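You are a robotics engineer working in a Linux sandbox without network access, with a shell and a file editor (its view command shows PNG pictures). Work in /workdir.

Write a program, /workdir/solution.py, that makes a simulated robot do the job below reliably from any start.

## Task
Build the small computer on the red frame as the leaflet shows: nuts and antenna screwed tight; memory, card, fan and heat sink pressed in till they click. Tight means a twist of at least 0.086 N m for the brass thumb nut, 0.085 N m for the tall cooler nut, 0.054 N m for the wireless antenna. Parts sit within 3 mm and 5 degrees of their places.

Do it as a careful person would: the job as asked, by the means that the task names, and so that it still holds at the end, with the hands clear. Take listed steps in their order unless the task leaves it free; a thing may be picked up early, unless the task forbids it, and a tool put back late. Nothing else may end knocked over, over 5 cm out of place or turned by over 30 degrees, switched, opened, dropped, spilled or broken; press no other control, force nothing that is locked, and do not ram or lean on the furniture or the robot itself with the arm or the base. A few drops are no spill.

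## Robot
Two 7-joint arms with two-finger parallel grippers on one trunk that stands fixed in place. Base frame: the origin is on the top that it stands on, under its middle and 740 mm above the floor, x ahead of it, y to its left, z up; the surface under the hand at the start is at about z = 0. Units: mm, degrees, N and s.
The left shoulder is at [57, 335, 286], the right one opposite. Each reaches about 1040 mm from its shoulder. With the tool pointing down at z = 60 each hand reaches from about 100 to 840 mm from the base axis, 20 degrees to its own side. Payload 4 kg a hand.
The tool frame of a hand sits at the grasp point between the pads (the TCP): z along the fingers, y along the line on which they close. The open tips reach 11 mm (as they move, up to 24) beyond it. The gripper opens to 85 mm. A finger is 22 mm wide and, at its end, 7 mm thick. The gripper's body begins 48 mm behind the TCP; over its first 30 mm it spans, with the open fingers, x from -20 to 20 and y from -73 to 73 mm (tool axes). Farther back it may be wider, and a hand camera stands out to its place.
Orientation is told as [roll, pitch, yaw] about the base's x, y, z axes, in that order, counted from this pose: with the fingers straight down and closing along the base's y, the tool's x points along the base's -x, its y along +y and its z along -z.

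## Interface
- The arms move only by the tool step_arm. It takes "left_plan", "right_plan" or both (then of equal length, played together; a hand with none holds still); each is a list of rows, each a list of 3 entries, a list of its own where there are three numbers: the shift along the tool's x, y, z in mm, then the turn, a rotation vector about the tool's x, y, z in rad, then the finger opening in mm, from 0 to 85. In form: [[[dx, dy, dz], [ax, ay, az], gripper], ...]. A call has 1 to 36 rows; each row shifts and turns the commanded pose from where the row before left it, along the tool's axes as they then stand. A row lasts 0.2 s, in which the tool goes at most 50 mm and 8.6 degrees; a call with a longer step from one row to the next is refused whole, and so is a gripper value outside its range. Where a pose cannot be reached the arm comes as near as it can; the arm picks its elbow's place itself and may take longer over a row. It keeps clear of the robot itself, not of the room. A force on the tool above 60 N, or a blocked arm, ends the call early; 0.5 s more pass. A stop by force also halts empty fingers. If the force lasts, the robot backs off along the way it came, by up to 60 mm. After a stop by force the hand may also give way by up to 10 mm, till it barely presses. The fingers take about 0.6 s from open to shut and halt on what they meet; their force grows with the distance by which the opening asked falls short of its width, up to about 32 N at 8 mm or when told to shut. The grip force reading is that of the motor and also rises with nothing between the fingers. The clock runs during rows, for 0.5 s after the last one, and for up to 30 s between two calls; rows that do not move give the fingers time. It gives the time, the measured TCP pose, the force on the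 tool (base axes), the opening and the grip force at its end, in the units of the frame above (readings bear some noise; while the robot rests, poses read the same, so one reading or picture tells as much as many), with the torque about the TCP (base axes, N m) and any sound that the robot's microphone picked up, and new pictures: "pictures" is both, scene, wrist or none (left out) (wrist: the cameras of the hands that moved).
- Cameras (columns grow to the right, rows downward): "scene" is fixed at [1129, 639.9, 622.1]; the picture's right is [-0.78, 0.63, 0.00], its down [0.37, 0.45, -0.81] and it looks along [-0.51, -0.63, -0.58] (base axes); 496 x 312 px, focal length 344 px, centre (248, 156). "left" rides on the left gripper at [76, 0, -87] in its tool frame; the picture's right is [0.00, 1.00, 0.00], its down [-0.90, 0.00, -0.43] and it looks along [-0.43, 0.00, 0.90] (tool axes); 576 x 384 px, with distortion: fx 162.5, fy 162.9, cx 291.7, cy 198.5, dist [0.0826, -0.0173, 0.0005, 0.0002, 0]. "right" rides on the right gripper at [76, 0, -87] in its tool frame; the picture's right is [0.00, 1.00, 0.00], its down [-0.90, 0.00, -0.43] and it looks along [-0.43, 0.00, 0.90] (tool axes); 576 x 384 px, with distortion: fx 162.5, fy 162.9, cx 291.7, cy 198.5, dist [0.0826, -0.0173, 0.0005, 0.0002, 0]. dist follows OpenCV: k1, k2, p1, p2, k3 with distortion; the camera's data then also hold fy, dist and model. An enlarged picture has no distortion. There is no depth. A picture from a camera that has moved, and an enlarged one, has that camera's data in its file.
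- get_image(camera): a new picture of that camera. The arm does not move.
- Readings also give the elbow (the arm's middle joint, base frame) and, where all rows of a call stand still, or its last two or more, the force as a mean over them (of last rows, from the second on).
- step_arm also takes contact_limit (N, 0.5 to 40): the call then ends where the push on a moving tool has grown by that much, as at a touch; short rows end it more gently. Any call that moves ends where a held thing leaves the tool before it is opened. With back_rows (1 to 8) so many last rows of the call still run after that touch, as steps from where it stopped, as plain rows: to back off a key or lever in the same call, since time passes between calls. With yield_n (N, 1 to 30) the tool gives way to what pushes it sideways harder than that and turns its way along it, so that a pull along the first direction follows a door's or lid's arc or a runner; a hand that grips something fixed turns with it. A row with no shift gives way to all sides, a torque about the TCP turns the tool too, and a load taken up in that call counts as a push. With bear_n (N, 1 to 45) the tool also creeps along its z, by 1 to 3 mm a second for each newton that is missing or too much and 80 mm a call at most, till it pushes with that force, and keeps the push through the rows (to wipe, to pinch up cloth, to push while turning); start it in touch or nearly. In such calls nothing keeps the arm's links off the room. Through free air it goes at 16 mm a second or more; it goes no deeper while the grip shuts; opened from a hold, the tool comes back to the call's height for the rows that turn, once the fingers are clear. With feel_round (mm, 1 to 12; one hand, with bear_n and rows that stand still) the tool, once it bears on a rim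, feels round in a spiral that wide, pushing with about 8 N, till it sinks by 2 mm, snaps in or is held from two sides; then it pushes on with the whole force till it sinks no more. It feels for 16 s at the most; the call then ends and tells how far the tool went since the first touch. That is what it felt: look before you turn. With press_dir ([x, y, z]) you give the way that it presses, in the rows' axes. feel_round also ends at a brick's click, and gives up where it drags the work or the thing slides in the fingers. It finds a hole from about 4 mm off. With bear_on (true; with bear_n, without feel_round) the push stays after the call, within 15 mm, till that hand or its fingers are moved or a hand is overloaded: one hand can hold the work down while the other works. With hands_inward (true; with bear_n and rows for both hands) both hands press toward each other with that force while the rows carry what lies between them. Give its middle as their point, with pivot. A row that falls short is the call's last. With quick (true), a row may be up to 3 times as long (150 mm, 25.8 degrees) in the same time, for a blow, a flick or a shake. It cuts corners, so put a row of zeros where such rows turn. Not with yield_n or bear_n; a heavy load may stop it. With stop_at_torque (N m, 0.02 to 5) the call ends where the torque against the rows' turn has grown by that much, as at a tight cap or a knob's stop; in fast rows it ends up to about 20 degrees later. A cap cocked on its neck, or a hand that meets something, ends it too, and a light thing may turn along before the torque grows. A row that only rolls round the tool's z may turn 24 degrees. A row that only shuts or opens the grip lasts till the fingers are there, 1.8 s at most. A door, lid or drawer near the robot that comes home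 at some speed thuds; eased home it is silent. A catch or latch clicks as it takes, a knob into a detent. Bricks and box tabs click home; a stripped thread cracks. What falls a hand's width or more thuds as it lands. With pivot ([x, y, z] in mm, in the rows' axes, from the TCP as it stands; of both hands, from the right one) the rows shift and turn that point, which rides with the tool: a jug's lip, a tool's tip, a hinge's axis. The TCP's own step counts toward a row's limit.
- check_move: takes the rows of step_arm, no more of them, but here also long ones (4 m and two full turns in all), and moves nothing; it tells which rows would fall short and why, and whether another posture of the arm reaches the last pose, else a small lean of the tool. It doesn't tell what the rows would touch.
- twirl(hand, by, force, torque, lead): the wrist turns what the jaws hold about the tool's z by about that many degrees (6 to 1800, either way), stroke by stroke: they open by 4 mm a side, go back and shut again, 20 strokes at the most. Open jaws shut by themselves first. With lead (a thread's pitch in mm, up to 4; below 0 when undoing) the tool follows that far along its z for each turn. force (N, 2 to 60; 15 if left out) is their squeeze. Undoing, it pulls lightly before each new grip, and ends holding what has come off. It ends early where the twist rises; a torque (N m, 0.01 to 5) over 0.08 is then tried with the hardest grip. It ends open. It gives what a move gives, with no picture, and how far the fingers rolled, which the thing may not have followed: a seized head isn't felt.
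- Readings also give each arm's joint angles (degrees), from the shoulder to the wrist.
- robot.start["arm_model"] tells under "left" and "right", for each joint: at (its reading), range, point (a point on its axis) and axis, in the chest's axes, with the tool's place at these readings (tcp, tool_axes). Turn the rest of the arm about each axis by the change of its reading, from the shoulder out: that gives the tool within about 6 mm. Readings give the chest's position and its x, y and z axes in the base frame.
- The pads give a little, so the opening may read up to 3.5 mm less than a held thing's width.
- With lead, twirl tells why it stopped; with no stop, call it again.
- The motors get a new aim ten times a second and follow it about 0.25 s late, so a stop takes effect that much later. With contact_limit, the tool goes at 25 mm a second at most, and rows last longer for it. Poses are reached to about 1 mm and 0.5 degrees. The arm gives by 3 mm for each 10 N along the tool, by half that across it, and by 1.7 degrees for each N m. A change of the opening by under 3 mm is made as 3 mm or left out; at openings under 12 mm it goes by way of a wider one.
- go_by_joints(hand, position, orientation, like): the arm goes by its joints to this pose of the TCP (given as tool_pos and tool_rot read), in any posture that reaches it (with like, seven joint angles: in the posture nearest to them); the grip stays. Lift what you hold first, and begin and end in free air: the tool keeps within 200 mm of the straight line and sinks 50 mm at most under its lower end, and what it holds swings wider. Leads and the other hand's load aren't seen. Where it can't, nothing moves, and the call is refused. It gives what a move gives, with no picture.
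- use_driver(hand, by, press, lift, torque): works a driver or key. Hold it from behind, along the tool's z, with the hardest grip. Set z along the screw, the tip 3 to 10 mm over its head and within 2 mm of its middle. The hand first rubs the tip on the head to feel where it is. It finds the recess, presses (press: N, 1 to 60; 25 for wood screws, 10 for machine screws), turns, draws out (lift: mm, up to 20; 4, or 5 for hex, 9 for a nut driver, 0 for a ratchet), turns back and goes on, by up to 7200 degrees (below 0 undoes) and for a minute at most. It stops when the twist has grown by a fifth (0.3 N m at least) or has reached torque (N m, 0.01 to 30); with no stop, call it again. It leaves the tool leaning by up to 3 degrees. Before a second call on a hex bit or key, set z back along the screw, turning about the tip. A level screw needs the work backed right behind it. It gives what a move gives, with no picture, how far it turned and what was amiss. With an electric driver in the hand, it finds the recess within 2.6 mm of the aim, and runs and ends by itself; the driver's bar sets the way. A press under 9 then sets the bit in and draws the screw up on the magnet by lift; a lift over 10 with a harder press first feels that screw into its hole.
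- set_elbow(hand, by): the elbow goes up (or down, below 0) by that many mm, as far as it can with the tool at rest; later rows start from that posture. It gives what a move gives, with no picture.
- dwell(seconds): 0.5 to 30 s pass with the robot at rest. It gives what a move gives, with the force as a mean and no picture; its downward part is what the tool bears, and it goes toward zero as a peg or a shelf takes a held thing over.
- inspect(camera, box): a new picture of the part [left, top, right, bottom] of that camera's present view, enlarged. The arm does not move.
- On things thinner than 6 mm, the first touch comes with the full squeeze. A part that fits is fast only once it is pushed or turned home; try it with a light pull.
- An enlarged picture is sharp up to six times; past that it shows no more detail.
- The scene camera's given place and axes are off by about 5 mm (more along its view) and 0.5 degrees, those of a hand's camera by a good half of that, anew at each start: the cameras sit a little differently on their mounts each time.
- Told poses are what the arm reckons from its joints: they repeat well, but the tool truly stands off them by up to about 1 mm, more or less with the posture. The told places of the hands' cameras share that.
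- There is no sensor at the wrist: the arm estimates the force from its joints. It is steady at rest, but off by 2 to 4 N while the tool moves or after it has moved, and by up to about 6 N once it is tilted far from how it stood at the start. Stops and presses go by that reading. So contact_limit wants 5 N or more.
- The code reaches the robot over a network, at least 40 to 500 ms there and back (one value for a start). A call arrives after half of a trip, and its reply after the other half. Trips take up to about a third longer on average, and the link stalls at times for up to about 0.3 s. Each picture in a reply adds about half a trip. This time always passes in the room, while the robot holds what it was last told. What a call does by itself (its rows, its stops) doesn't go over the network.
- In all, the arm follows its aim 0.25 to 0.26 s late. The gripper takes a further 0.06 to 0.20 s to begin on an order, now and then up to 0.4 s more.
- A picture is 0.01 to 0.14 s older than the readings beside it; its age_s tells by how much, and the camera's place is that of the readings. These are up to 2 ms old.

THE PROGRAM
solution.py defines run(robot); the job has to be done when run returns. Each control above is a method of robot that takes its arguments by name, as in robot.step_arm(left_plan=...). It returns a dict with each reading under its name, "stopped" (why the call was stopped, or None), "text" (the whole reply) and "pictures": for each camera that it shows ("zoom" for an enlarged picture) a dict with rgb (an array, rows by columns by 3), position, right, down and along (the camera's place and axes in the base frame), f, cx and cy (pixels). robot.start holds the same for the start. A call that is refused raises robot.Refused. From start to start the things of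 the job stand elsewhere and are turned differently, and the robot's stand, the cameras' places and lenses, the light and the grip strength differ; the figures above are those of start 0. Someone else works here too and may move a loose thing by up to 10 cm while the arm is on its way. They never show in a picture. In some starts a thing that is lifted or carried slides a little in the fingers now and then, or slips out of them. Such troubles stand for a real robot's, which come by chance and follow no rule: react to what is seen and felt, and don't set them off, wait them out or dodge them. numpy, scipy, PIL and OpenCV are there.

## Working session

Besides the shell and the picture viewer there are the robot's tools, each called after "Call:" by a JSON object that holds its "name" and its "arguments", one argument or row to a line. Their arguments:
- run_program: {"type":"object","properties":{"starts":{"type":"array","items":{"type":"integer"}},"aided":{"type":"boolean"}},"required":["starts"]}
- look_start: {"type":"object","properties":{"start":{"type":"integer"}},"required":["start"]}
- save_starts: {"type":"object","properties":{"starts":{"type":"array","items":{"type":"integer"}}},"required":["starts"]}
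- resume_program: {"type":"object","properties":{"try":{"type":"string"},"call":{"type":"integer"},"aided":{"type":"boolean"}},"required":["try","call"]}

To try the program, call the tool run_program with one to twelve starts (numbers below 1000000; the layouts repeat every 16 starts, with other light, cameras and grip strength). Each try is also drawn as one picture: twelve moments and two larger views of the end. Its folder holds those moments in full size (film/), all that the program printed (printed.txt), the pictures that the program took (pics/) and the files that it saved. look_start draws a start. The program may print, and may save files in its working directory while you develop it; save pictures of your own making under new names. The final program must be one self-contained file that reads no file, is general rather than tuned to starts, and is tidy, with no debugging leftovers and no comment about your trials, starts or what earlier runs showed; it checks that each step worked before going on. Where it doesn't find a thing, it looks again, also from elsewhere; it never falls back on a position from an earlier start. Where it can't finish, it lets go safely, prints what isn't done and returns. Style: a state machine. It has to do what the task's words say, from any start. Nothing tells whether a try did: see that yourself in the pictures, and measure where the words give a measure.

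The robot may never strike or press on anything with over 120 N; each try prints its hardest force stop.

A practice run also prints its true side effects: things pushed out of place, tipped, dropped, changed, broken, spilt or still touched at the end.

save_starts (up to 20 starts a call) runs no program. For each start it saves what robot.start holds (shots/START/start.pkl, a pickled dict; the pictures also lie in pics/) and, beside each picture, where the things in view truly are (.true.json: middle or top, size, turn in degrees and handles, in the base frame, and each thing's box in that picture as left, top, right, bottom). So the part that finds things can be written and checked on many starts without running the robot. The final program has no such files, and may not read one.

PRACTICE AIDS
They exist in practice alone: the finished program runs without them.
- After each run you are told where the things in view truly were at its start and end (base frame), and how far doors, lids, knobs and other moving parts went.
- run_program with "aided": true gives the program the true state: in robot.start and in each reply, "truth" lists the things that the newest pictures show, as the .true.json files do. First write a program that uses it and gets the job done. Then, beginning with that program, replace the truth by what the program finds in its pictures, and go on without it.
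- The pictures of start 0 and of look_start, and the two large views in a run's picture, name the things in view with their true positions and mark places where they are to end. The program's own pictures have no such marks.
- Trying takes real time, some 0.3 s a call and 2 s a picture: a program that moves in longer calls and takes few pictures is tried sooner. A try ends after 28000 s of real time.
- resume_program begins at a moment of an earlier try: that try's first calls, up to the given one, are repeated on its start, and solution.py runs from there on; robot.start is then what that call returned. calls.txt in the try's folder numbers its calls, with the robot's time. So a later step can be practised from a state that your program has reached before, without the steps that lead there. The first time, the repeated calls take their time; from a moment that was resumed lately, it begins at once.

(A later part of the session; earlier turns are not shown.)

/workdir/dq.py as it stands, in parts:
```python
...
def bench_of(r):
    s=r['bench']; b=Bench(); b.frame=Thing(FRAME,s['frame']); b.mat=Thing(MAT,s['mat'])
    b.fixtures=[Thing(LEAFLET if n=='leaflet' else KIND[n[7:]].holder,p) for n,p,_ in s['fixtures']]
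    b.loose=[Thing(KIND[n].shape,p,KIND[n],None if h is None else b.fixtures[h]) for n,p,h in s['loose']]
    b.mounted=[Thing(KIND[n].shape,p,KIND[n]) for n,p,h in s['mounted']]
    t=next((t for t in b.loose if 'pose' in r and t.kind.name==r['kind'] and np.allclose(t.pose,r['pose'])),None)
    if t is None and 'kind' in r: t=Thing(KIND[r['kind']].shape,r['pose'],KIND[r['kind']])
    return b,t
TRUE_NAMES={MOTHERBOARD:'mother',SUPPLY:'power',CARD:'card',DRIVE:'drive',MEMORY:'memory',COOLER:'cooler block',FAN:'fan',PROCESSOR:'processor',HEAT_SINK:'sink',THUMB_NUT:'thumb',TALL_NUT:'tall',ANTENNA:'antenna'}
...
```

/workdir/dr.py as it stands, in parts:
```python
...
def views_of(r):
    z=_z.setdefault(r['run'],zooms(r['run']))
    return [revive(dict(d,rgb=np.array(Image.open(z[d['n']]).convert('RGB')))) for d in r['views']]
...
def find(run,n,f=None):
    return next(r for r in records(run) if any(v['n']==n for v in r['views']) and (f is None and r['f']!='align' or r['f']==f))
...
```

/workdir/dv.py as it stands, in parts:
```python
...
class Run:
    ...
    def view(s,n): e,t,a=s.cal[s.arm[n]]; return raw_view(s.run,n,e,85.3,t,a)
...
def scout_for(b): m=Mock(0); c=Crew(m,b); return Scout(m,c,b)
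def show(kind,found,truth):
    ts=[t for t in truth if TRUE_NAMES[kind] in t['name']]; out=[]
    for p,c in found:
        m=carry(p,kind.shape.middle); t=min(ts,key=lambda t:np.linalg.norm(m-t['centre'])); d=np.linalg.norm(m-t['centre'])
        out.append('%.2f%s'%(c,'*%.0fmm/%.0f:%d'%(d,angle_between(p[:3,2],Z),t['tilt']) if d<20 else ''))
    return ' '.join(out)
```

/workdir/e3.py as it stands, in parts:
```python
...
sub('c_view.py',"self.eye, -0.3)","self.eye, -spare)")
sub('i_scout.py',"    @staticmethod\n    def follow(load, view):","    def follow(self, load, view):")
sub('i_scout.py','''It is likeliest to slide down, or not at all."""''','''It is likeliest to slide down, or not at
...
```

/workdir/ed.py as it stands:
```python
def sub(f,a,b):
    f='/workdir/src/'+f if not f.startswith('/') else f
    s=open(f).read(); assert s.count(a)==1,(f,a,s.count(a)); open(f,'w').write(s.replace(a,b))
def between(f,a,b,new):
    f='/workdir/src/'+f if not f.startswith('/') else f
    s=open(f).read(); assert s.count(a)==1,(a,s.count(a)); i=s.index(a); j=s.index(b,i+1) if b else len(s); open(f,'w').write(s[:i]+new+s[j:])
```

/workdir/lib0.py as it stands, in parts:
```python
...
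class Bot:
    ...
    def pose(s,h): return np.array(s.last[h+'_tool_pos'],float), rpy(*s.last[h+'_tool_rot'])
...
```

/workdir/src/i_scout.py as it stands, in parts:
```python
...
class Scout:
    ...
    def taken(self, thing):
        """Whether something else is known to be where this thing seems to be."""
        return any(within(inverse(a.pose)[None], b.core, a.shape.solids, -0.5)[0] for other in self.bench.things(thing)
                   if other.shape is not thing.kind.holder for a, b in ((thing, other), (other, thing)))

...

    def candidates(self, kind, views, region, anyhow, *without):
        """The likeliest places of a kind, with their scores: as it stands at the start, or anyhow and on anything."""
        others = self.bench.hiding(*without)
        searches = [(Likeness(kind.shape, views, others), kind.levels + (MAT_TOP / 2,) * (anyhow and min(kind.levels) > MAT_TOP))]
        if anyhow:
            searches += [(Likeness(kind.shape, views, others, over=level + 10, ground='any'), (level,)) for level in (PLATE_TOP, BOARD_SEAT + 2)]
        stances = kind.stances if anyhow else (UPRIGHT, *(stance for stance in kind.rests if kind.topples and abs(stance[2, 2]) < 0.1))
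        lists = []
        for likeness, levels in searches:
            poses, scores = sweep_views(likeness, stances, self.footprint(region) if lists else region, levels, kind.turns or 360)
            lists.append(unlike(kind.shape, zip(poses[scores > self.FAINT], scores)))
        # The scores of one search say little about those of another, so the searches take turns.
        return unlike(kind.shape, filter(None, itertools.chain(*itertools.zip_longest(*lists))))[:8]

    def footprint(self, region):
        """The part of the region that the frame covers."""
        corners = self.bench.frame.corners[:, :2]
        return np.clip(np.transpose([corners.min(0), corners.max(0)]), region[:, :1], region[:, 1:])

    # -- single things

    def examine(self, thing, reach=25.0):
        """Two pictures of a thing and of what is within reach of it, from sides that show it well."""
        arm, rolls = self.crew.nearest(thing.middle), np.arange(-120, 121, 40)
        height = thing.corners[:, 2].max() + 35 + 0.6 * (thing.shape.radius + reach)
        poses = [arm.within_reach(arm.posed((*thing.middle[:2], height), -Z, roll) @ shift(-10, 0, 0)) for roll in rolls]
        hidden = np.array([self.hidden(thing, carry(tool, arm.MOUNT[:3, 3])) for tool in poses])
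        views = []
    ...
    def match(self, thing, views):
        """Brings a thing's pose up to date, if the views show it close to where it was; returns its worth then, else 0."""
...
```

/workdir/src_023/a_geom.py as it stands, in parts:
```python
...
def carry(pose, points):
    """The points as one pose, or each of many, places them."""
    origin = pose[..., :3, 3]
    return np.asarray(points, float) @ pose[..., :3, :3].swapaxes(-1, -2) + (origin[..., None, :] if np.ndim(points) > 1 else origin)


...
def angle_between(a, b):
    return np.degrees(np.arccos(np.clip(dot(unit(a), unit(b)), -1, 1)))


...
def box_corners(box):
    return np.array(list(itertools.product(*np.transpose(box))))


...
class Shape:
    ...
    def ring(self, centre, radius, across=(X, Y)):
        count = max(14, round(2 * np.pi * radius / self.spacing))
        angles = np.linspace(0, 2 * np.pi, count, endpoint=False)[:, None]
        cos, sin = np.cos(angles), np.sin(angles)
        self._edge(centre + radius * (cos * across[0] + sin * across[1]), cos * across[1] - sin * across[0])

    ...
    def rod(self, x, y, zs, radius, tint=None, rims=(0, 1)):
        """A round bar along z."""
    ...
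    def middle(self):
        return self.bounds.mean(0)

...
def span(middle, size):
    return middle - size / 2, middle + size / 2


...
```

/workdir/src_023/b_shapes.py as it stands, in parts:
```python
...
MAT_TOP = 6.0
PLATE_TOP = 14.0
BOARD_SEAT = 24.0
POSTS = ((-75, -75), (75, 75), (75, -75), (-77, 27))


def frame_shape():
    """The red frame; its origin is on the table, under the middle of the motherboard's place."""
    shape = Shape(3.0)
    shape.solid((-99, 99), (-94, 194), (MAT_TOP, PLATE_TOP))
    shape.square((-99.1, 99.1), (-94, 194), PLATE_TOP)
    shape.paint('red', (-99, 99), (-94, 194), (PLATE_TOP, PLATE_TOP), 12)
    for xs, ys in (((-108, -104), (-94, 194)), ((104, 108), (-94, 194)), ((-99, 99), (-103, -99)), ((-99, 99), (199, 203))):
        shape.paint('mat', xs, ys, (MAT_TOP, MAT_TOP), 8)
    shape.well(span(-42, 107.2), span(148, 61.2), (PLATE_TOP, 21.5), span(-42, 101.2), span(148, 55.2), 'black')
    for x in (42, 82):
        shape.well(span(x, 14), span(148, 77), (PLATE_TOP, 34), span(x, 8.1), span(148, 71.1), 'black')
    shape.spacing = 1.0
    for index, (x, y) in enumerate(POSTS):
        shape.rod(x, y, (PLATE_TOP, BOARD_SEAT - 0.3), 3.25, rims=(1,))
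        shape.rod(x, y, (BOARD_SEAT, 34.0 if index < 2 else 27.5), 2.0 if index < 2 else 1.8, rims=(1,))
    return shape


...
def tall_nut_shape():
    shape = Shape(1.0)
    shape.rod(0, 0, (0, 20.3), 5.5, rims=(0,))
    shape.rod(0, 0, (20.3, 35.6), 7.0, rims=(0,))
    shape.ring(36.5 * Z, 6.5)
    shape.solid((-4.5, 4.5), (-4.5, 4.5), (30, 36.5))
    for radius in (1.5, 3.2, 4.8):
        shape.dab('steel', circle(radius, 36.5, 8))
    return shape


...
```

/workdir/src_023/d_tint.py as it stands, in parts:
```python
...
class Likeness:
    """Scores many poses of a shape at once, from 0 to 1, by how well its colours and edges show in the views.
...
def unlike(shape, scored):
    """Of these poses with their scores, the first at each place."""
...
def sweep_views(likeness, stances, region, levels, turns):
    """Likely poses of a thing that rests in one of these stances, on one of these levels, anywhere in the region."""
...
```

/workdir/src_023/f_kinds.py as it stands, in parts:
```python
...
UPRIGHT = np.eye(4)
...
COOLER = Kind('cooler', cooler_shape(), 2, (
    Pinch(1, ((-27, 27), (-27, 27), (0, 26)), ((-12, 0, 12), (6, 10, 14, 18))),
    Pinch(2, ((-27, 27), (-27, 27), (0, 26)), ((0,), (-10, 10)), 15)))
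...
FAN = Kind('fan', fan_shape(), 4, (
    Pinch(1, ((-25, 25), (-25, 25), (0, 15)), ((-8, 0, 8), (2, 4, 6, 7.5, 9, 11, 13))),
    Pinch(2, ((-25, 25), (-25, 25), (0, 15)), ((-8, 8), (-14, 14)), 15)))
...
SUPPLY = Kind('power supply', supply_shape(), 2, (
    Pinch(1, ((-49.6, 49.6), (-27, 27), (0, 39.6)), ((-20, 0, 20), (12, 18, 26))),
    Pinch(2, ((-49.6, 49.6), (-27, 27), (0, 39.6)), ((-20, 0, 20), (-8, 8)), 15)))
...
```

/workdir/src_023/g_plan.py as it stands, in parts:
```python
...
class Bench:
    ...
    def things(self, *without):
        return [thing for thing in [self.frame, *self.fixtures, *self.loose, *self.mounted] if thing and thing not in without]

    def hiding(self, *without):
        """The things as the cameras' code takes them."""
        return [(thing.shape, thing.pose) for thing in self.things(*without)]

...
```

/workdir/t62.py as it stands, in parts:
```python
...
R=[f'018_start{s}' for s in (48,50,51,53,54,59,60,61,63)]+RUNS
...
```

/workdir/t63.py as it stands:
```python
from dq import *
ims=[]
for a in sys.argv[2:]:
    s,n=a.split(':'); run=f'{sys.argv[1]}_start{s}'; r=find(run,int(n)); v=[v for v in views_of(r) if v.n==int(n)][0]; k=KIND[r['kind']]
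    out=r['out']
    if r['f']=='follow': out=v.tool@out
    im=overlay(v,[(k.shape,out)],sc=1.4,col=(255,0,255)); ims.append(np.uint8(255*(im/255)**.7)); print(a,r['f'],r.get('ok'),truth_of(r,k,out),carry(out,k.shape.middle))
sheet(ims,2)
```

```bash
cd /workdir && export OMP_NUM_THREADS=1 && python3 - <<'E'
from ed import *
sub('b_shapes.py',"""    shape.rod(0, 0, (0, 20.3), 5.5, rims=(0,))
    shape.rod(0, 0, (20.3, 35.6), 7.0, rims=(0,))
""","""    shape.rod(0, 0, (0, 22.3), 5.5, rims=(0,))
    shape.ring(13.7 * Z, 5.55)
    shape.rod(0, 0, (22.3, 35.6), 7.0, rims=(0,))
""")
E
./build.sh y1.py; cat t74.py; for s in 108 96 104; do echo $s; grep -n "TESTDROP\|set_back\|CAND\|LOCATE" runs/023_start$s/log.txt | cut -c1-150 | head -22; done
```

```text
from dv import *
for s in sys.argv[2:]:
    R=Run(f'{sys.argv[1]}_start{s}'); b0,_=bench_of(R.recs[0]); b=Bench(b0.frame,b0.mat); b.fixtures=[t for t in b0.fixtures if t.shape is LEAFLET]
    sc=scout_for(b); real=sc.candidates; T=R.truth(); out=[]
    def cand(kind,*a): r=real(kind,*a); out.append(kind.name.split()[-1]+' '+show(kind,r[:1+b.missing(kind)+(kind is CARD)],T)); return r
    sc.candidates=cand; sc.sift=lambda things:iter(()); t0=time.process_time(); sc.search(R.first_survey()); print(s,'%.0fs'%(time.process_time()-t0),' | '.join(out[2:5]),flush=True)
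108
67:  CAND motherboard [('0.75', [576.0, -245.0, 45.0], 'err [0.7 0.3] foot'), ('0.37', [583.0, -169.0, 54.0], 'err [ 7.8 75.9] fo'), ('0.36', [585.0, 
68:  CAND power supply [('0.85', [600.0, 350.0, 25.0], 'err [-0.3  0.1] fo'), ('0.50', [468.0, -262.0, 18.0], 'err [-132.1 -612.1'), ('0.44', [437.0, 
69:  CAND drive [('0.80', [390.0, 355.0, 55.0], 'err [-0.5  0.2] fo'), ('0.71', [391.0, 250.0, 57.0], 'err [0.9 0.2] foot'), ('0.59', [387.0, 324.0, 5
70:  CAND memory module [('0.72', [585.0, 275.0, 25.0], 'err [0.5 0.3] foot'), ('0.70', [584.0, 228.0, 27.0], 'err [-0.6 -1.6] fo'), ('0.52', [639.0, 
71:  CAND graphics card [('0.66', [343.0, -114.0, 14.0], 'err [ 0.8 -0.3] fo'), ('0.55', [490.0, -267.0, 10.0], 'err [ 148.2 -152.7'), ('0.50', [342.0
72:  CAND cooler [('0.81', [415.0, -330.0, 19.0], 'err [ 0.2 -0.3] fo'), ('0.51', [335.0, -46.0, 19.0], 'err [-80.  283.9] '), ('0.49', [296.0, -88.0,
73:  CAND fan [('0.86', [449.0, -258.0, 14.0], 'err [ 0.6 -0.2] fo'), ('0.47', [538.0, 248.0, 12.0], 'err [ 89.7 505.7] '), ('0.45', [574.0, 247.0, 16
74:  CAND processor [('0.80', [630.0, 420.0, 19.0], 'err [-0.2 -0.1] fo'), ('0.43', [378.0, -62.0, 21.0], 'err [-252.3 -482. ')]
75:  CAND heat sink [('0.55', [306.0, -270.0, 12.0], 'err [3.1 1.2] foot'), ('0.41', [629.0, 242.0, 11.0], 'err [326.3 513.3] '), ('0.40', [609.0, 242
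76:  CAND brass thumb nut [('0.78', [375.0, 426.0, 14.0], 'err [0.1 0.4] foot'), ('0.74', [447.0, 479.0, 8.0], 'err [-1.1 -0.3] fo'), ('0.39', [301.0,
77:  CAND tall cooler nut [('0.88', [384.0, 156.0, 22.0], 'err [-1.1  0.6] fo'), ('0.82', [385.0, 95.0, 24.0], 'err [-0.3 -0.2] fo'), ('0.60', [266.0,
78:  CAND antenna [('0.80', [445.0, 425.0, 31.0], 'err [-0.3  0.3] fo'), ('0.62', [609.0, 402.0, 35.0], 'err [164.4 -23.1] '), ('0.61', [370.0, -36.0,
203:  TESTDROP cooler [510.6 -19.   93.5]
204:== set_back cooler t259 real 481 TEST
239:  TESTDROP tall cooler nut [385.7  94.9 121.3]
240:== set_back tall cooler nut t304 real 550 TEST
336:  TESTDROP tall cooler nut [469.1 -19.8  98.3]
337:== set_back tall cooler nut t526 real 921 TEST
354:  CAND tall cooler nut [('0.61', [370.0, -101.0, 13.0], 'err [-99.1 -56. ] '), ('0.52', [442.0, 108.0, 21.0], 'err [56.8 13.2] fo'), ('0.68', [472
399:== set_back tall cooler nut t635 real 1054 it is gone from where it was
444:  CAND tall cooler nut [('0.69', [260.0, 143.0, 13.0], 'err [-124.8  -12.4'), ('0.57', [591.0, -94.0, 29.0], 'err [ 40.7 -74. ] '), ('0.64', [553.
473:== set_back tall cooler nut t721 real 1172 it is nowhere to be seen
96
65:  CAND motherboard [('0.76', [725.0, -295.0, 45.0], 'err [-0.1 -0.1] fo'), ('0.41', [732.0, -222.0, 45.0], 'err [ 7.1 72.8] fo'), ('0.38', [787.0, 
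66:  CAND power supply [('0.84', [750.0, 300.0, 25.0], 'err [ 0.3 -0. ] fo'), ('0.52', [518.0, -107.0, 25.0], 'err [-231.9 -406.9'), ('0.49', [514.0, 
67:  CAND drive [('0.82', [539.0, 306.0, 54.0], 'err [-0.9  0.8] fo'), ('0.74', [541.0, 200.0, 55.0], 'err [0.6 0.3] foot'), ('0.56', [536.0, 273.0, 5
68:  CAND memory module [('0.71', [735.0, 178.0, 25.0], 'err [ 0.3 -1.6] fo'), ('0.69', [736.0, 225.0, 25.0], 'err [ 0.9 -0.1] fo'), ('0.54', [791.0, 
69:  CAND graphics card [('0.71', [536.0, -75.0, 37.0], 'err [1.4 0.1] foot'), ('0.54', [539.0, -22.0, 35.0], 'err [ 4.4 53.4] fo'), ('0.53', [536.0, 
70:  CAND cooler [('0.80', [565.0, -379.0, 19.0], 'err [0.3 0.6] foot'), ('0.54', [471.0, -29.0, 14.0], 'err [-94.2 351.3] '), ('0.49', [524.0, -102.0
71:  CAND fan [('0.84', [522.0, -299.0, 13.0], 'err [0.3 1.1] foot'), ('0.46', [688.0, 197.0, 12.0], 'err [166.3 496.5] '), ('0.45', [729.0, 197.0, 16
72:  CAND processor [('0.79', [781.0, 370.0, 18.0], 'err [ 0.6 -0.1] fo')]
73:  CAND heat sink [('0.75', [533.0, -202.0, 13.0], 'err [0.4 1.3] foot'), ('0.49', [563.0, -361.0, 13.0], 'err [  30.4 -157.6'), ('0.43', [765.0, 19
74:  CAND brass thumb nut [('0.83', [695.0, 355.0, 14.0], 'err [ 0.8 -0.2] fo'), ('0.68', [479.0, 215.0, 15.0], 'err [ 3.3 -4.6] fo'), ('0.43', [414.0
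75:  CAND tall cooler nut [('0.82', [534.0, 105.0, 22.0], 'err [-0.9  0.4] fo'), ('0.77', [535.0, 46.0, 23.0], 'err [0.4 0.5] foot'), ('0.69', [522.0,
76:  CAND antenna [('0.83', [595.0, 375.0, 31.0], 'err [0.1 0.4] foot'), ('0.66', [680.0, 194.0, 33.0], 'err [  85.3 -181.4'), ('0.65', [523.0, -83.0,
98:  TESTDROP motherboard [686.6 -65.2  83.8]
99:== set_back motherboard t144 real 307 TEST
176:  TESTDROP brass thumb nut [ 603.6 -119.1  148.5]
177:== set_back brass thumb nut t230 real 427 TEST
194:  CAND brass thumb nut [('0.74', [567.0, -132.0, 14.0], 'err [0.2 1.2] foot'), ('0.33', [597.0, -72.0, 20.0], 'err [29.5 61.2] fo'), ('0.65', [612
200:== set_back brass thumb nut t260 real 470 it is gone from where it was
288:== set_back brass thumb nut t467 real 851 it slipped out of the fingers
314:  TESTDROP brass thumb nut [716.9 247.1  86.9]
315:== set_back brass thumb nut t496 real 892 TEST
331:  CAND brass thumb nut [('0.40', [695.0, 301.0, 9.0], 'err [  1.  -53.5] '), ('0.33', [732.0, 128.0, 22.0], 'err [  19.7 -150. '), ('0.38', [693.0
104
64:  CAND motherboard [('0.78', [725.0, -294.0, 45.0], 'err [-0.4  1.1] fo'), ('0.38', [782.0, -318.0, 48.0], 'err [ 57.2 -22.8] '), ('0.37', [732.0, 
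65:  CAND power supply [('0.79', [676.0, 331.0, 23.0], 'err [-0.3  1.7] fo'), ('0.50', [518.0, -95.0, 25.0], 'err [-158.3 -423.8'), ('0.47', [521.0, -
66:  CAND drive [('0.82', [539.0, 306.0, 57.0], 'err [-1.   0.9] fo'), ('0.71', [540.0, 201.0, 57.0], 'err [0.1 0.6] foot'), ('0.59', [536.0, 276.0, 5
67:  CAND memory module [('0.74', [736.0, 226.0, 23.0], 'err [0.9 1.1] foot'), ('0.71', [734.0, 181.0, 29.0], 'err [-1.1  0.8] fo'), ('0.53', [790.0, 
68:  CAND graphics card [('0.73', [536.0, -74.0, 37.0], 'err [1.  0.6] foot'), ('0.55', [535.0, -115.0, 39.0], 'err [ -0.5 -39.6] '), ('0.54', [535.0,
69:  CAND cooler [('0.83', [565.0, -378.0, 17.0], 'err [-0.4  1.5] fo'), ('0.51', [520.0, -85.0, 24.0], 'err [-44.5 294.5] '), ('0.46', [488.0, -242.0
70:  CAND fan [('0.88', [541.0, -260.0, 14.0], 'err [-0.1  1.3] fo'), ('0.52', [688.0, 199.0, 14.0], 'err [147.3 460.4] '), ('0.52', [725.0, 199.0, 15
71:  CAND processor [('0.81', [780.0, 371.0, 19.0], 'err [0.1 1.2] foot'), ('0.55', [784.0, 378.0, 7.0], 'err [4.  7.8] foot'), ('0.38', [798.0, 373.0
72:  CAND heat sink [('0.50', [469.0, -239.0, 13.0], 'err [0.4 3.1] foot')]
73:  CAND brass thumb nut [('0.77', [512.0, 317.0, 17.0], 'err [-0.6  1.1] fo'), ('0.57', [629.0, 429.0, 6.0], 'err [-0.8  3.7] fo'), ('0.47', [396.0,
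74:  CAND tall cooler nut [('0.84', [534.0, 107.0, 21.0], 'err [-1.4  1.6] fo'), ('0.79', [535.0, 46.0, 25.0], 'err [-0.4  1.2] fo'), ('0.69', [521.0,
75:  CAND antenna [('0.82', [594.0, 376.0, 33.0], 'err [-0.6  0.6] fo'), ('0.67', [682.0, 194.0, 30.0], 'err [  87.4 -180.8'), ('0.66', [718.0, 195.0,
155:  TESTDROP memory module [703.3  81.3 104.1]
156:== set_back memory module t211 real 405 TEST
172:  CAND memory module [('0.30', [740.0, 125.0, 19.0], 'err [39.7 21.9] fo'), ('0.62', [699.0, 111.0, 17.0], 'err [-1.5  8.1] fo'), ('0.42', [666.0,
188:== set_back memory module t246 real 458 it is gone from where it was
232:  CAND memory module [('0.42', [883.0, 247.0, 7.0], 'err [148.1  21.5] '), ('0.60', [700.0, 111.0, 21.0], 'err [0.2 8.4] foot'), ('0.41', [883.0, 
309:== set_back memory module t371 real 679 it is nowhere to be seen
353:  CAND memory module [('0.43', [846.0, 516.0, 4.0], 'err [110.5 291.4] '), ('0.71', [706.0, 108.0, 16.0], 'err [5.8 5.5] foot'), ('0.69', [699.0, 
393:== set_back memory module t480 real 845 it is nowhere to be seen
437:  CAND memory module [('0.44', [880.0, -565.0, 7.0], 'err [ 207.2 -547.3'), ('0.66', [699.0, 114.0, 22.0], 'err [-0.7 10.6] fo'), ('0.43', [872.0,
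472:== set_back memory module t579 real 996 it is nowhere to be seen
```

```bash
cd /workdir && export OMP_NUM_THREADS=1 && python3 - <<'E'
from ed import *
between('i_scout.py',"    def candidates(","    # -- single things",'''    def candidates(self, kind, views, region, anyhow, *without):
        """The likeliest places of a kind, with their scores: as it stands at the start, or anyhow and on anything."""
        others = self.bench.hiding(*without)
        searches = [(Likeness(kind.shape, views, others), region, kind.levels + (MAT_TOP / 2,) * (anyhow and min(kind.levels) > MAT_TOP))]
        for level, corners in self.perches(kind) if anyhow else ():
            part = np.clip(np.transpose([corners.min(0), corners.max(0)])[:2], region[:, :1], region[:, 1:])
            if np.ptp(part, axis=1).all():
                searches.append((Likeness(kind.shape, views, others, over=level + 10, ground='any'), part, (level,)))
        stances = kind.stances if anyhow else (UPRIGHT, *(stance for stance in kind.rests if kind.topples and abs(stance[2, 2]) < 0.1))
        lists = []
        for likeness, part, levels in searches:
            poses, scores = sweep_views(likeness, stances, part, levels, kind.turns or 360)
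            lists.append(unlike(kind.shape, zip(poses[scores > self.FAINT], scores)))
        # The scores of one search say little about those of another, so the searches take turns.
        ranks = (sorted(filter(None, rank), key=lambda found: -found[1]) for rank in itertools.zip_longest(*lists[1:]))
        return unlike(kind.shape, filter(None, itertools.chain(*([first, *rank] for first, rank in itertools.zip_longest(lists[0], ranks, fillvalue=())))))[:10]

    def perches(self, kind):
        """The levels over the bench on which a fallen part may lie, each with the corners of what bears it there."""
        frame = self.bench.frame
        bays = carry(frame.pose, box_corners(np.array([(15, 90, 0), (110, 205, 0)])))
        tops = [thing.corners for thing in self.bench.things() if thing.kind in (SUPPLY, COOLER, FAN) and kind.shape.radius < 1.3 * thing.shape.radius]
        return [(PLATE_TOP, frame.corners), (BOARD_SEAT + 2, frame.corners), (BAY_TOP, frame.corners if kind.shape.radius > 25 else bays),
                *((corners[:, 2].max(), corners) for corners in tops)]

''')
sub('b_shapes.py',"BOARD_SEAT = 24.0\n","BOARD_SEAT = 24.0\nBAY_TOP = 34.0\n")
sub('b_shapes.py',"(PLATE_TOP, 34), span(x, 8.1)","(PLATE_TOP, BAY_TOP), span(x, 8.1)")
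E
grep -n "def between" -A6 ed.py; ./build.sh y1.py; sed -n '172,188p' runs/023_start104/log.txt | grep -v "^#" | cut -c1-170;  sed -n '160,171p' runs/023_start104/log.txt | grep "MATCH" | cut -c1-170; sed -n '315,345p' runs/023_start96/log.txt | grep "MATCH" | cut -c1-170; sed -n '337,360p' runs/023_start108/log.txt | grep "MATCH" | cut -c1-170
```

```text
4:def between(f,a,b,new):
5-    f='/workdir/src/'+f if not f.startswith('/') else f
6-    s=open(f).read(); assert s.count(a)==1,(a,s.count(a)); i=s.index(a); j=s.index(b,i+1) if b else len(s); open(f,'w').write(s[:i]+new+s[j:])
  CAND memory module [('0.30', [740.0, 125.0, 19.0], 'err [39.7 21.9] fo'), ('0.62', [699.0, 111.0, 17.0], 'err [-1.5  8.1] fo'), ('0.42', [666.0, 84.0, 19.0], 'err [-34.
  MATCH memory module False pic 61 -0.22 [739.7 124.9  19. ] err [39.7 21.9] foot -14.0 yaw +95.4 tilt 0/87
  MATCH memory module False pic 63 0.19 [698.5 111.1  17.1] err [-1.5  8.1] foot -3.1 yaw -79.2 tilt 84/87
  MATCH memory module False pic 65 -0.41 [665.7  83.6  18.6] err [-34.3 -19.4] foot -2.4 yaw -73.9 tilt 90/87
== set_back memory module t246 real 458 it is gone from where it was
  MATCH memory module False pic 57 0.12 [703.3  81.3  33.7] err [  3.3 -21.7] foot +0.9 yaw -90.0 tilt 0/87
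  MATCH brass thumb nut False pic 87 -0.07 [716.9 247.1  13.9] err [  4.9 -30.9] foot -40.1 yaw +0.0 tilt 0/0
  MATCH brass thumb nut False pic 91 -0.18 [695.  301.5   8.5] err [-17.   23.5] foot -46.0 yaw +0.0 tilt 100/0
  MATCH brass thumb nut False pic 93 -0.28 [731.7 128.   21.8] err [  19.7 -150. ] foot -32.3 yaw +0.0 tilt 72/0
  MATCH tall cooler nut False pic 86 0.01 [469.1 -19.8  68.5] err [ 0.1 25.2] foot +26.2 yaw +0.0 tilt 0/110
  MATCH tall cooler nut False pic 90 -0.07 [ 369.9 -101.    13.2] err [-99.1 -56. ] foot -17.8 yaw +0.0 tilt 85/110
```

```bash
cd /workdir && export OMP_NUM_THREADS=1 && python3 - <<'E'
from ed import *
between('i_scout.py',"        # The scores of one search","    def perches",'''        # The scores of one search say little about those of another, so the searches take turns; that of the bench has two.
        turns = itertools.zip_longest(lists[0][::2], *lists[1:], lists[0][1::2])
        return unlike(kind.shape, filter(None, itertools.chain(*turns)))[:12]

''')
E
./build.sh y1.py; cat > t83.py <<'E'
from dv import *
# t83 run:firstmatchpic : the wide search after a failed match
for a in sys.argv[1:]:
    run,n=a.split(':'); n=int(n); R=Run(run); r=find(run,n); b,t=bench_of(r); s=scout_for(b)
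    vs=[R.view(n+2),R.view(n+3)]
    if t in b.loose: b.loose.remove(t)
    t0=time.process_time(); found=s.candidates(t.kind,vs,t.middle[:2,None]+(-125,125),True,t.holder)
    later=[q for q in R.recs if q['views'][0]['n']>=n][:6]; T=[x for q in later for x in q['truth']]
    print(a,'%.0fs'%(time.process_time()-t0),show(t.kind,found,T),flush=True)
    for p,c in found:
        m=carry(p,t.shape.middle); tt=[x for x in T if TRUE_NAMES[t.kind] in x['name'] and np.linalg.norm(m-x['centre'])<20]
        if tt:
            near=[q for q in later if q['f']=='match' and np.linalg.norm(carry(q['pose'],t.shape.middle)[:2]-m[:2])<35]
            for q in near[:2]:
                th=replace(t,pose=p); s.BORNE_OUT=-9; w=s.match(th,views_of(q)); print('   match',q['views'][0]['n'],'%.2f'%w,th.middle.round(1),tt[0]['centre'],'tilt %.0f/%d'%(angle_between(th.pose[:3,2],Z),tt[0]['tilt']),'taken',s.taken(th),flush=True)
E
(python3 t83.py 023_start104:57 023_start96:87 & python3 t83.py 023_start108:86 023_start101:154 023_start97:120; wait)
```

```text
023_start108:86 2s 0.60 0.52 0.68 0.51 0.72 0.59 0.58 0.42 0.68 0.70*17mm/108:0 0.54 0.53
023_start104:57 2s 0.30 0.62*18mm/84:87 0.42
023_start101:154 0s 0.69*3mm/62:85 0.67*15mm/23:85 0.57 0.55 0.52
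   match 57 0.28 [698.5 105.2  26.9] [700.0, 103.0, 33.0] tilt 126/87 taken False
   match 154 0.48 [ 633.4 -401.9   12.7] [634.0, -403.0, 13.0] tilt 86/85 taken False
   match 63 0.27 [699.3 101.9  33.5] [700.0, 103.0, 33.0] tilt 102/87 taken False
   match 158 0.35 [ 633.2 -402.    12.2] [634.0, -403.0, 13.0] tilt 84/85 taken False
   match 154 0.40 [ 633.6 -401.9   12.7] [634.0, -403.0, 13.0] tilt 87/85 taken False
023_start96:87 2s 0.40 0.33 0.33 0.76*2mm/5:0 0.38 0.34 0.31 0.31 0.38 0.30 0.30
   match 158 0.19 [ 628.9 -414.9    4.8] [634.0, -403.0, 13.0] tilt 15/85 taken False
   match 87 -0.09 [713.7 283.1  45.3] [712.0, 278.0, 54.0] tilt 7/0 taken True
023_start97:120 1s 0.68*14mm/166:85 0.67 0.66*4mm/113:85 0.59 0.65 0.53 0.63 0.63 0.61 0.61
   match 91 0.53 [712.1 278.1  52.9] [712.0, 278.0, 54.0] tilt 0/0 taken False
   match 120 0.38 [ 497.9 -282.5   13.3] [497.0, -283.0, 13.0] tilt 85/85 taken False
   match 124 0.37 [ 498.  -282.8   11.9] [497.0, -283.0, 13.0] tilt 99/85 taken False
   match 120 0.40 [ 497.8 -282.5   13.2] [497.0, -283.0, 13.0] tilt 86/85 taken False
   match 124 0.36 [ 498.  -282.8   11.9] [497.0, -283.0, 13.0] tilt 100/85 taken False
```

```bash
cd /workdir && for s in 102 96 100 105; do echo $s; grep -n "TESTDROP\|set_back\|SKIP" runs/023_start$s/log.txt | cut -c1-120 | tail -24; done
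```

```text
102
155:  TESTDROP memory module [685.4 129.6 103.6]
156:== set_back memory module t238 real 431 TEST
219:  TESTDROP memory module [632.9  -8.3 137.1]
220:== set_back memory module t317 real 595 TEST
234:== set_back memory module t338 real 626 there is no way to take hold of it
236:== set_back memory module t338 real 626 it cannot be pushed into the open
245:== set_back memory module t347 real 638 there is no way to take hold of it
247:== set_back memory module t347 real 639 it cannot be pushed into the open
256:== set_back memory module t355 real 650 there is no way to take hold of it
258:== set_back memory module t355 real 651 it cannot be pushed into the open
285:  TESTDROP antenna [545.3 324.8  99.2]
286:== set_back antenna t399 real 711 TEST
366:== set_back graphics card t576 real 997 it slipped out of the fingers
390:  TESTDROP graphics card [493.8 -50.6 184.1]
391:== set_back graphics card t606 real 1037 TEST
96
200:== set_back brass thumb nut t260 real 470 it is gone from where it was
288:== set_back brass thumb nut t467 real 851 it slipped out of the fingers
314:  TESTDROP brass thumb nut [716.9 247.1  86.9]
315:== set_back brass thumb nut t496 real 892 TEST
362:== set_back brass thumb nut t567 real 982 it is gone from where it was
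441:== set_back brass thumb nut t664 real 1117 it is nowhere to be seen
532:== set_back brass thumb nut t783 real 1273 it is nowhere to be seen
616:== set_back brass thumb nut t888 real 1409 it is nowhere to be seen
695:== set_back brass thumb nut t989 real 1542 it is nowhere to be seen
717:  TESTDROP heat sink [ 532.9 -202.1  114.1]
718:== set_back heat sink t1014 real 1571 TEST
743:== set_back heat sink t1036 real 1600 it slipped out of the fingers
756:== set_back heat sink t1047 real 1617 there is no way to take hold of it
758:== set_back heat sink t1047 real 1621 it cannot be pushed into the open
767:== set_back heat sink t1059 real 1636 there is no way to take hold of it
783:== set_back heat sink t1085 real 1670 it is not where it was
829:== set_back heat sink t1135 real 1737 it slipped out of the fingers
860:  TESTDROP processor [709.9 109.8 121.3]
861:== set_back processor t1176 real 1818 TEST
883:== set_back processor t1201 real 1865 it is gone from where it was
902:== set_back processor t1221 real 1903 there is no way to take hold of it
904:== set_back processor t1221 real 1903 it cannot be pushed into the open
913:== set_back processor t1228 real 1917 there is no way to take hold of it
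915:== set_back processor t1228 real 1918 it cannot be pushed into the open
100
98:  TESTDROP motherboard [ 620.3 -255.9  111.6]
99:== set_back motherboard t144 real 303 TEST
121:== set_back motherboard t175 real 354 it is gone from where it was
178:== set_back graphics card t231 real 446 it is not where it was
200:  TESTDROP graphics card [ 351.5 -113.9   92.7]
201:== set_back graphics card t256 real 475 TEST
257:== set_back graphics card t348 real 630 it does not go in
280:== set_back graphics card t383 real 706 it does not go in
302:== set_back graphics card t418 real 785 it does not go in
324:== set_back graphics card t453 real 866 it does not go in
386:== set_back graphics card t538 real 990 it is not to be seen in its place
413:  TESTDROP drive [439.8 200.8 148. ]
414:== set_back drive t573 real 1034 TEST
485:  TESTDROP drive [628.5  84.3 115.5]
486:== set_back drive t656 real 1169 TEST
525:== set_back drive t723 real 1291 it does not go in
549:== set_back drive t766 real 1385 it does not go in
573:== set_back drive t810 real 1481 it does not go in
596:== set_back drive t852 real 1580 it does not go in
641:== set_back drive t911 real 1658 it is gone from where it was
679:== set_back drive t966 real 1727 it is gone from where it was
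701:  TESTDROP power supply [543.4  84.3  71.7]
702:== set_back power supply t989 real 1758 TEST
105
142:  TESTDROP graphics card [ 702.4 -124.8   94.9]
143:== set_back graphics card t228 real 412 TEST
191:  TESTDROP drive [489.  150.4 148.6]
192:== set_back drive t294 real 529 TEST
264:  TESTDROP drive [610.  111.9 147.8]
265:== set_back drive t393 real 721 TEST
304:== set_back drive t465 real 889 it does not go in
366:  TESTDROP power supply [700.5 249.6 119.5]
367:== set_back power supply t543 real 1048 TEST
```

```bash
cd /workdir && export OMP_NUM_THREADS=1; sed -n '228,234p' runs/023_start102/log.txt | grep -v "^#" | cut -c1-150; sed -n '750,756p;896,902p' runs/023_start96/log.txt | grep -v "^#" | cut -c1-150; sed -n '486,549p' runs/023_start100/log.txt | cut -c1-190
```

```text
  MATCH memory module True pic 68 0.33 [615.7 -10.   28.6] err [-0.3 -2. ] foot -3.8 yaw -169.5 tilt 122/114
== pick memory module t338 real 624
== set_back memory module t338 real 626 there is no way to take hold of it
  MATCH heat sink True pic 287 1.18 [ 571.3 -177.8   -2.5] err [-1.7  5.2] foot -22.4 yaw +86.9 tilt 88/0
== pick heat sink t1047 real 1614
== set_back heat sink t1047 real 1617 there is no way to take hold of it
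  MATCH memory module True pic 318 0.61 [735.5 225.1  24.1] err [0.5 0.1] foot -0.7 yaw -0.1 tilt 0/0
== pick processor t1221 real 1902
== set_back processor t1221 real 1903 there is no way to take hold of it
== set_back drive t656 real 1169 TEST
== recover drive t656 real 1169
#306 t658 step_ l 3  [628.6, 84.3, 164.8] [0.0, 0.0, 90.2] F [0.7, -0.4, 0.7] w 13.9 J7 44.1 
#307 t660 step_ l 9  [555.3, -14.4, 231.5] [-0.3, -0.1, 54.7] F [1.5, 1.1, -0.1] w 13.9 J7 67.5 
#308 t660 inspect left [63, 13, 475, 288]
  ALIGN True pic 113 sup 0.91 by [-0.1 -0.2 -0.5] frame [586.1 -64.4   0.5   0.2] err [1.2 0.4] foot +0.5 yaw +0.2 tilt 0/0
== locate drive t660 real 1173
#309 t663 step_ l 5  [631.1, 94.4, 201.6] [0.2, 0.2, 76.3] F [-0.7, 0.0, 1.6] w 85.2 J7 59.8 
#310 t663 inspect left [213, 127, 369, 230]
#311 t669 step_ l 27  [629.2, 74.0, 201.7] [0.0, 0.0, -83.8] F [0.1, 0.7, -0.9] w 85.2 J7 -126.5 
#312 t669 inspect left [215, 126, 371, 230]
  MATCH drive True pic 114 0.28 [628.8  71.8  67.8] err [1.8 1.8] foot -6.2 yaw -0.0 tilt 45/72
== pick drive t669 real 1183
#313 t677 step_ l 31  [622.7, 40.2, 165.1] [-3.2, -24.6, 91.0] F [1.3, 1.2, 0.4] w 14.5 J7 44.9 
#314 t677 inspect left [216, 130, 366, 231]
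  CONFIRM True pic 116 moved [ 0.8 -0.5 -0.2 -0.  -0.  -0.6] err [2.2 1.4] foot -6.3 yaw -0.6 tilt 45/72
#315 t681 step_ l 13 {'contact_limit': 7} [625.9, 39.6, 112.0] [-3.4, -24.2, 91.1] F [-0.7, 0.5, 1.8] w 14.5 J7 41.4 
#316 t682 step_ l 3  [625.4, 39.6, 111.8] [-3.0, -24.5, 90.9] F [-2.9, 1.4, 2.4] w 7.1 J7 41.9 
#317 t682 inspect left [196, 169, 386, 296]
  FOLLOW pic 117 first  err [3.2 1.4] foot -7.3 yaw -5.6 tilt 45/72
#318 t684 step_ l 4 {'contact_limit': 22} [626.3, 39.2, 131.0] [-3.7, -24.4, 90.9] F [-0.3, 0.4, -1.4] w 6.8 J7 42.8 
== carry drive t684 real 1201
== line_up drive t684 real 1201
#319 t686 step_ l 5  [626.1, 39.3, 269.2] [-7.1, -22.5, 92.6] F [1.3, 1.3, -2.0] w 6.8 J7 52.1 
#320 t689 step_ l 14  [627.6, 91.8, 168.4] [0.0, 19.9, 90.3] F [0.6, 2.2, -0.8] w 6.8 J7 54.7 
#321 t689 inspect left [168, 149, 417, 315]
  FOLLOW pic 118 slid 0.0 0.0  err [1.3 4.4] foot +14.0 yaw +0.2 tilt 0/28
  ALIGN True pic 118 sup 0.80 by [ 0.4 -0.   0.2] frame [586.4 -64.4   0.7   0.1] err [1.6 0.4] foot +0.7 yaw +0.1 tilt 0/0
#322 t692 step_ l 5  [627.9, 92.2, 143.4] [-0.1, 19.9, 90.3] F [2.4, 1.8, 1.0] w 6.8 J7 54.7 
#323 t692 inspect left [165, 147, 421, 318]
  FOLLOW pic 119 slid 0.0 0.0  err [0.5 3.6] foot +13.0 yaw +0.2 tilt 0/28
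  ALIGN True pic 119 sup 0.81 by [-0.2 -0.1 -0.1] frame [586.2 -64.5   0.6   0.1] err [1.4 0.3] foot +0.6 yaw +0.1 tilt 0/0
== seat drive t692 real 1217
#324 t694 step_ l 3  [627.9, 101.9, 143.8] [-0.1, 26.8, 90.0] F [3.9, 0.4, -1.3] w 6.8 J7 59.4 
#325 t702 step_ l 35 {'contact_limit': 16} [627.9, 93.6, 134.3] [0.0, 19.6, 90.2] F [1.4, 2.0, 0.5] w 6.8 J7 55.0 
#326 t704 step_ l 13 {'contact_limit': 7} [628.2, 93.5, 131.0] [0.0, 19.6, 90.2] F [0.7, 1.8, 2.2] w 6.8 J7 55.0 stopped in row 6 (left hand): the force on the tool changed by as much as was
#327 t705 step_ l 11 {'contact_limit': 9} [628.6, 93.5, 131.0] [0.1, 19.6, 90.2] F [0.6, 0.9, 1.9] w 6.8 J7 55.2 stopped in row 6 (left hand): the force on the tool changed by as much as was
#328 t722 step_ l 10 {'bear_n': 8, 'feel_round': 3} [628.9, 94.7, 128.2] [-0.1, 20.8, 89.8] F [0.7, 0.3, 7.7] w 6.8 J7 56.9 the left tool went since the first touch: [0.6, 1.3, -2.8]
#329 t723 step_ l 1  [628.6, 94.4, 128.4] [-0.1, 20.4, 90.2] F [1.4, -0.5, 4.3] w 6.8 J7 56.3 
== set_back drive t723 real 1291 it does not go in
== recover drive t723 real 1291
#330 t725 step_ l 3  [627.7, 95.5, 186.7] [0.0, 19.8, 90.3] F [0.9, 1.0, -1.3] w 6.8 J7 56.4 
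#331 t726 step_ l 3  [629.0, 94.6, 189.3] [-0.1, 21.0, 89.9] F [1.9, -0.5, 0.5] w 6.8 J7 57.4 
#332 t728 step_ l 10  [556.4, -14.6, 230.0] [0.1, 0.1, 54.7] F [1.0, 1.4, -0.4] w 6.8 J7 71.2 
#333 t728 inspect left [62, 14, 475, 289]
  ALIGN True pic 120 sup 0.89 by [-0.1  0.1 -0.3] frame [586.2 -64.4   0.3   0.2] err [1.3 1.4] foot +0.3 yaw +0.2 tilt 0/0
== carry drive t728 real 1301
== line_up drive t728 real 1301
#334 t732 step_ l 8  [627.8, 92.4, 169.0] [-0.2, 19.7, 90.1] F [1.3, 0.3, 0.8] w 6.8 J7 56.1 
#335 t732 inspect left [168, 149, 417, 315]
  FOLLOW pic 121 slid 0.0 0.0  err [0.4 7.1] foot +11.0 yaw +0.1 tilt 0/22
  ALIGN True pic 121 sup 0.79 by [ 0.2 -0.2  0.2] frame [586.3 -64.6   0.5   0.1] err [1.4 1.2] foot +0.5 yaw +0.1 tilt 0/0
#336 t734 step_ l 5  [628.1, 91.8, 143.8] [-0.2, 19.7, 90.1] F [0.9, 0.4, 0.2] w 6.8 J7 56.1 
#337 t734 inspect left [165, 147, 421, 318]
  FOLLOW pic 122 slid 0.0 0.0  err [1.  7.6] foot +11.2 yaw +0.1 tilt 0/22
  ALIGN True pic 122 sup 0.81 by [ 0.1  0.1 -0. ] frame [586.4 -64.5   0.5   0.1] err [1.5 1.3] foot +0.5 yaw +0.2 tilt 0/0
== seat drive t734 real 1312
#338 t737 step_ l 3  [628.5, 101.0, 144.2] [-0.1, 26.6, 90.1] F [1.6, 0.6, -1.1] w 6.8 J7 60.8 
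#339 t744 step_ l 35 {'contact_limit': 16} [628.5, 93.8, 133.7] [0.2, 20.1, 90.4] F [0.6, 1.4, -0.7] w 6.8 J7 56.7 
#340 t746 step_ l 12 {'contact_limit': 7} [628.3, 93.5, 128.6] [0.1, 20.1, 90.3] F [1.7, 0.7, 1.4] w 6.8 J7 56.7 stopped in row 7 (left hand): the force on the tool changed by as much as was
#341 t748 step_ l 9 {'contact_limit': 9} [628.4, 93.5, 128.6] [0.1, 20.1, 90.4] F [1.7, 0.4, 1.7] w 6.8 J7 56.8 stopped in row 6 (left hand): the force on the tool changed by as much as was 
#342 t765 step_ l 10 {'bear_n': 8, 'feel_round': 3} [630.2, 94.3, 125.8] [0.5, 20.0, 89.2] F [-3.0, -0.7, 9.0] w 7.1 J7 58.9 the left tool went since the first touch: [1.5, 0.5, -2.6]
#343 t766 step_ l 1  [629.7, 94.7, 125.9] [0.2, 20.2, 89.7] F [-1.3, -2.5, 3.7] w 7.1 J7 58.3 
== set_back drive t766 real 1385 it does not go in
```

```bash
cd /workdir && export OMP_NUM_THREADS=1; grep -n "MATCH processor" runs/023_start96/log.txt | cut -c1-140 | tail -5; python3 t63.py 023 96:287 96:288 102:68 102:69 100:114 100:115 2>&1 | cut -c1-220; cp v/a.png v/b1.png
```

```text
882:  MATCH processor True pic 312 0.76 [692.9 150.3   8.3] err [ 0.9 -0.7] foot -0.7 yaw -0.3 tilt 0/0
890:  MATCH processor True pic 314 0.76 [692.6 150.5   7.2] err [ 0.6 -0.5] foot -3.1 yaw -0.0 tilt 3/0
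911:  MATCH processor True pic 320 0.75 [692.9 150.5   7.4] err [ 0.9 -0.5] foot -3.0 yaw -0.1 tilt 3/0
922:  MATCH processor True pic 322 0.69 [692.9 150.6   8.1] err [ 0.9 -0.4] foot -0.9 yaw -0.3 tilt 0/0
966:  MATCH processor True pic 328 0.68 [660.8 -70.6  31.5] err [0.8 0.4] foot -0.5 yaw -0.3 tilt 0/0
96:287 match 1.182712414490112 {'name': 'chipset heat sink', 'centre': [573.0, -183.0, 15.0], 'size': [22.0, 22.0, 17.0], 'yaw': 72.0, 'tilt': 0, 'foot_top_z': [6.0, 23.0]} [ 571.26 -177.8    -2.5 ]
96:288 match 1.182712414490112 {'name': 'chipset heat sink', 'centre': [573.0, -183.0, 15.0], 'size': [22.0, 22.0, 17.0], 'yaw': 72.0, 'tilt': 0, 'foot_top_z': [6.0, 23.0]} [ 571.26 -177.8    -2.5 ]
102:68 match 0.3266568469004783 {'name': 'memory module', 'centre': [616.0, -8.0, 30.0], 'size': [7.0, 133.0, 38.0], 'yaw': -105.0, 'tilt': 114, 'foot_top_z': [14.0, 47.0]} [615.67  -9.96  28.62]
102:69 match 0.3266568469004783 {'name': 'memory module', 'centre': [616.0, -8.0, 30.0], 'size': [7.0, 133.0, 38.0], 'yaw': -105.0, 'tilt': 114, 'foot_top_z': [14.0, 47.0]} [615.67  -9.96  28.62]
100:114 match 0.28244930480039576 {'name': 'storage drive', 'centre': [627.0, 70.0, 63.0], 'size': [70.0, 7.0, 100.0], 'yaw': 90.0, 'tilt': 72, 'foot_top_z': [14.0, 112.0]} [628.8   71.81  67.8 ]
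100:115 match 0.28244930480039576 {'name': 'storage drive', 'centre': [627.0, 70.0, 63.0], 'size': [70.0, 7.0, 100.0], 'yaw': 90.0, 'tilt': 72, 'foot_top_z': [14.0, 112.0]} [628.8   71.81  67.8 ]
```

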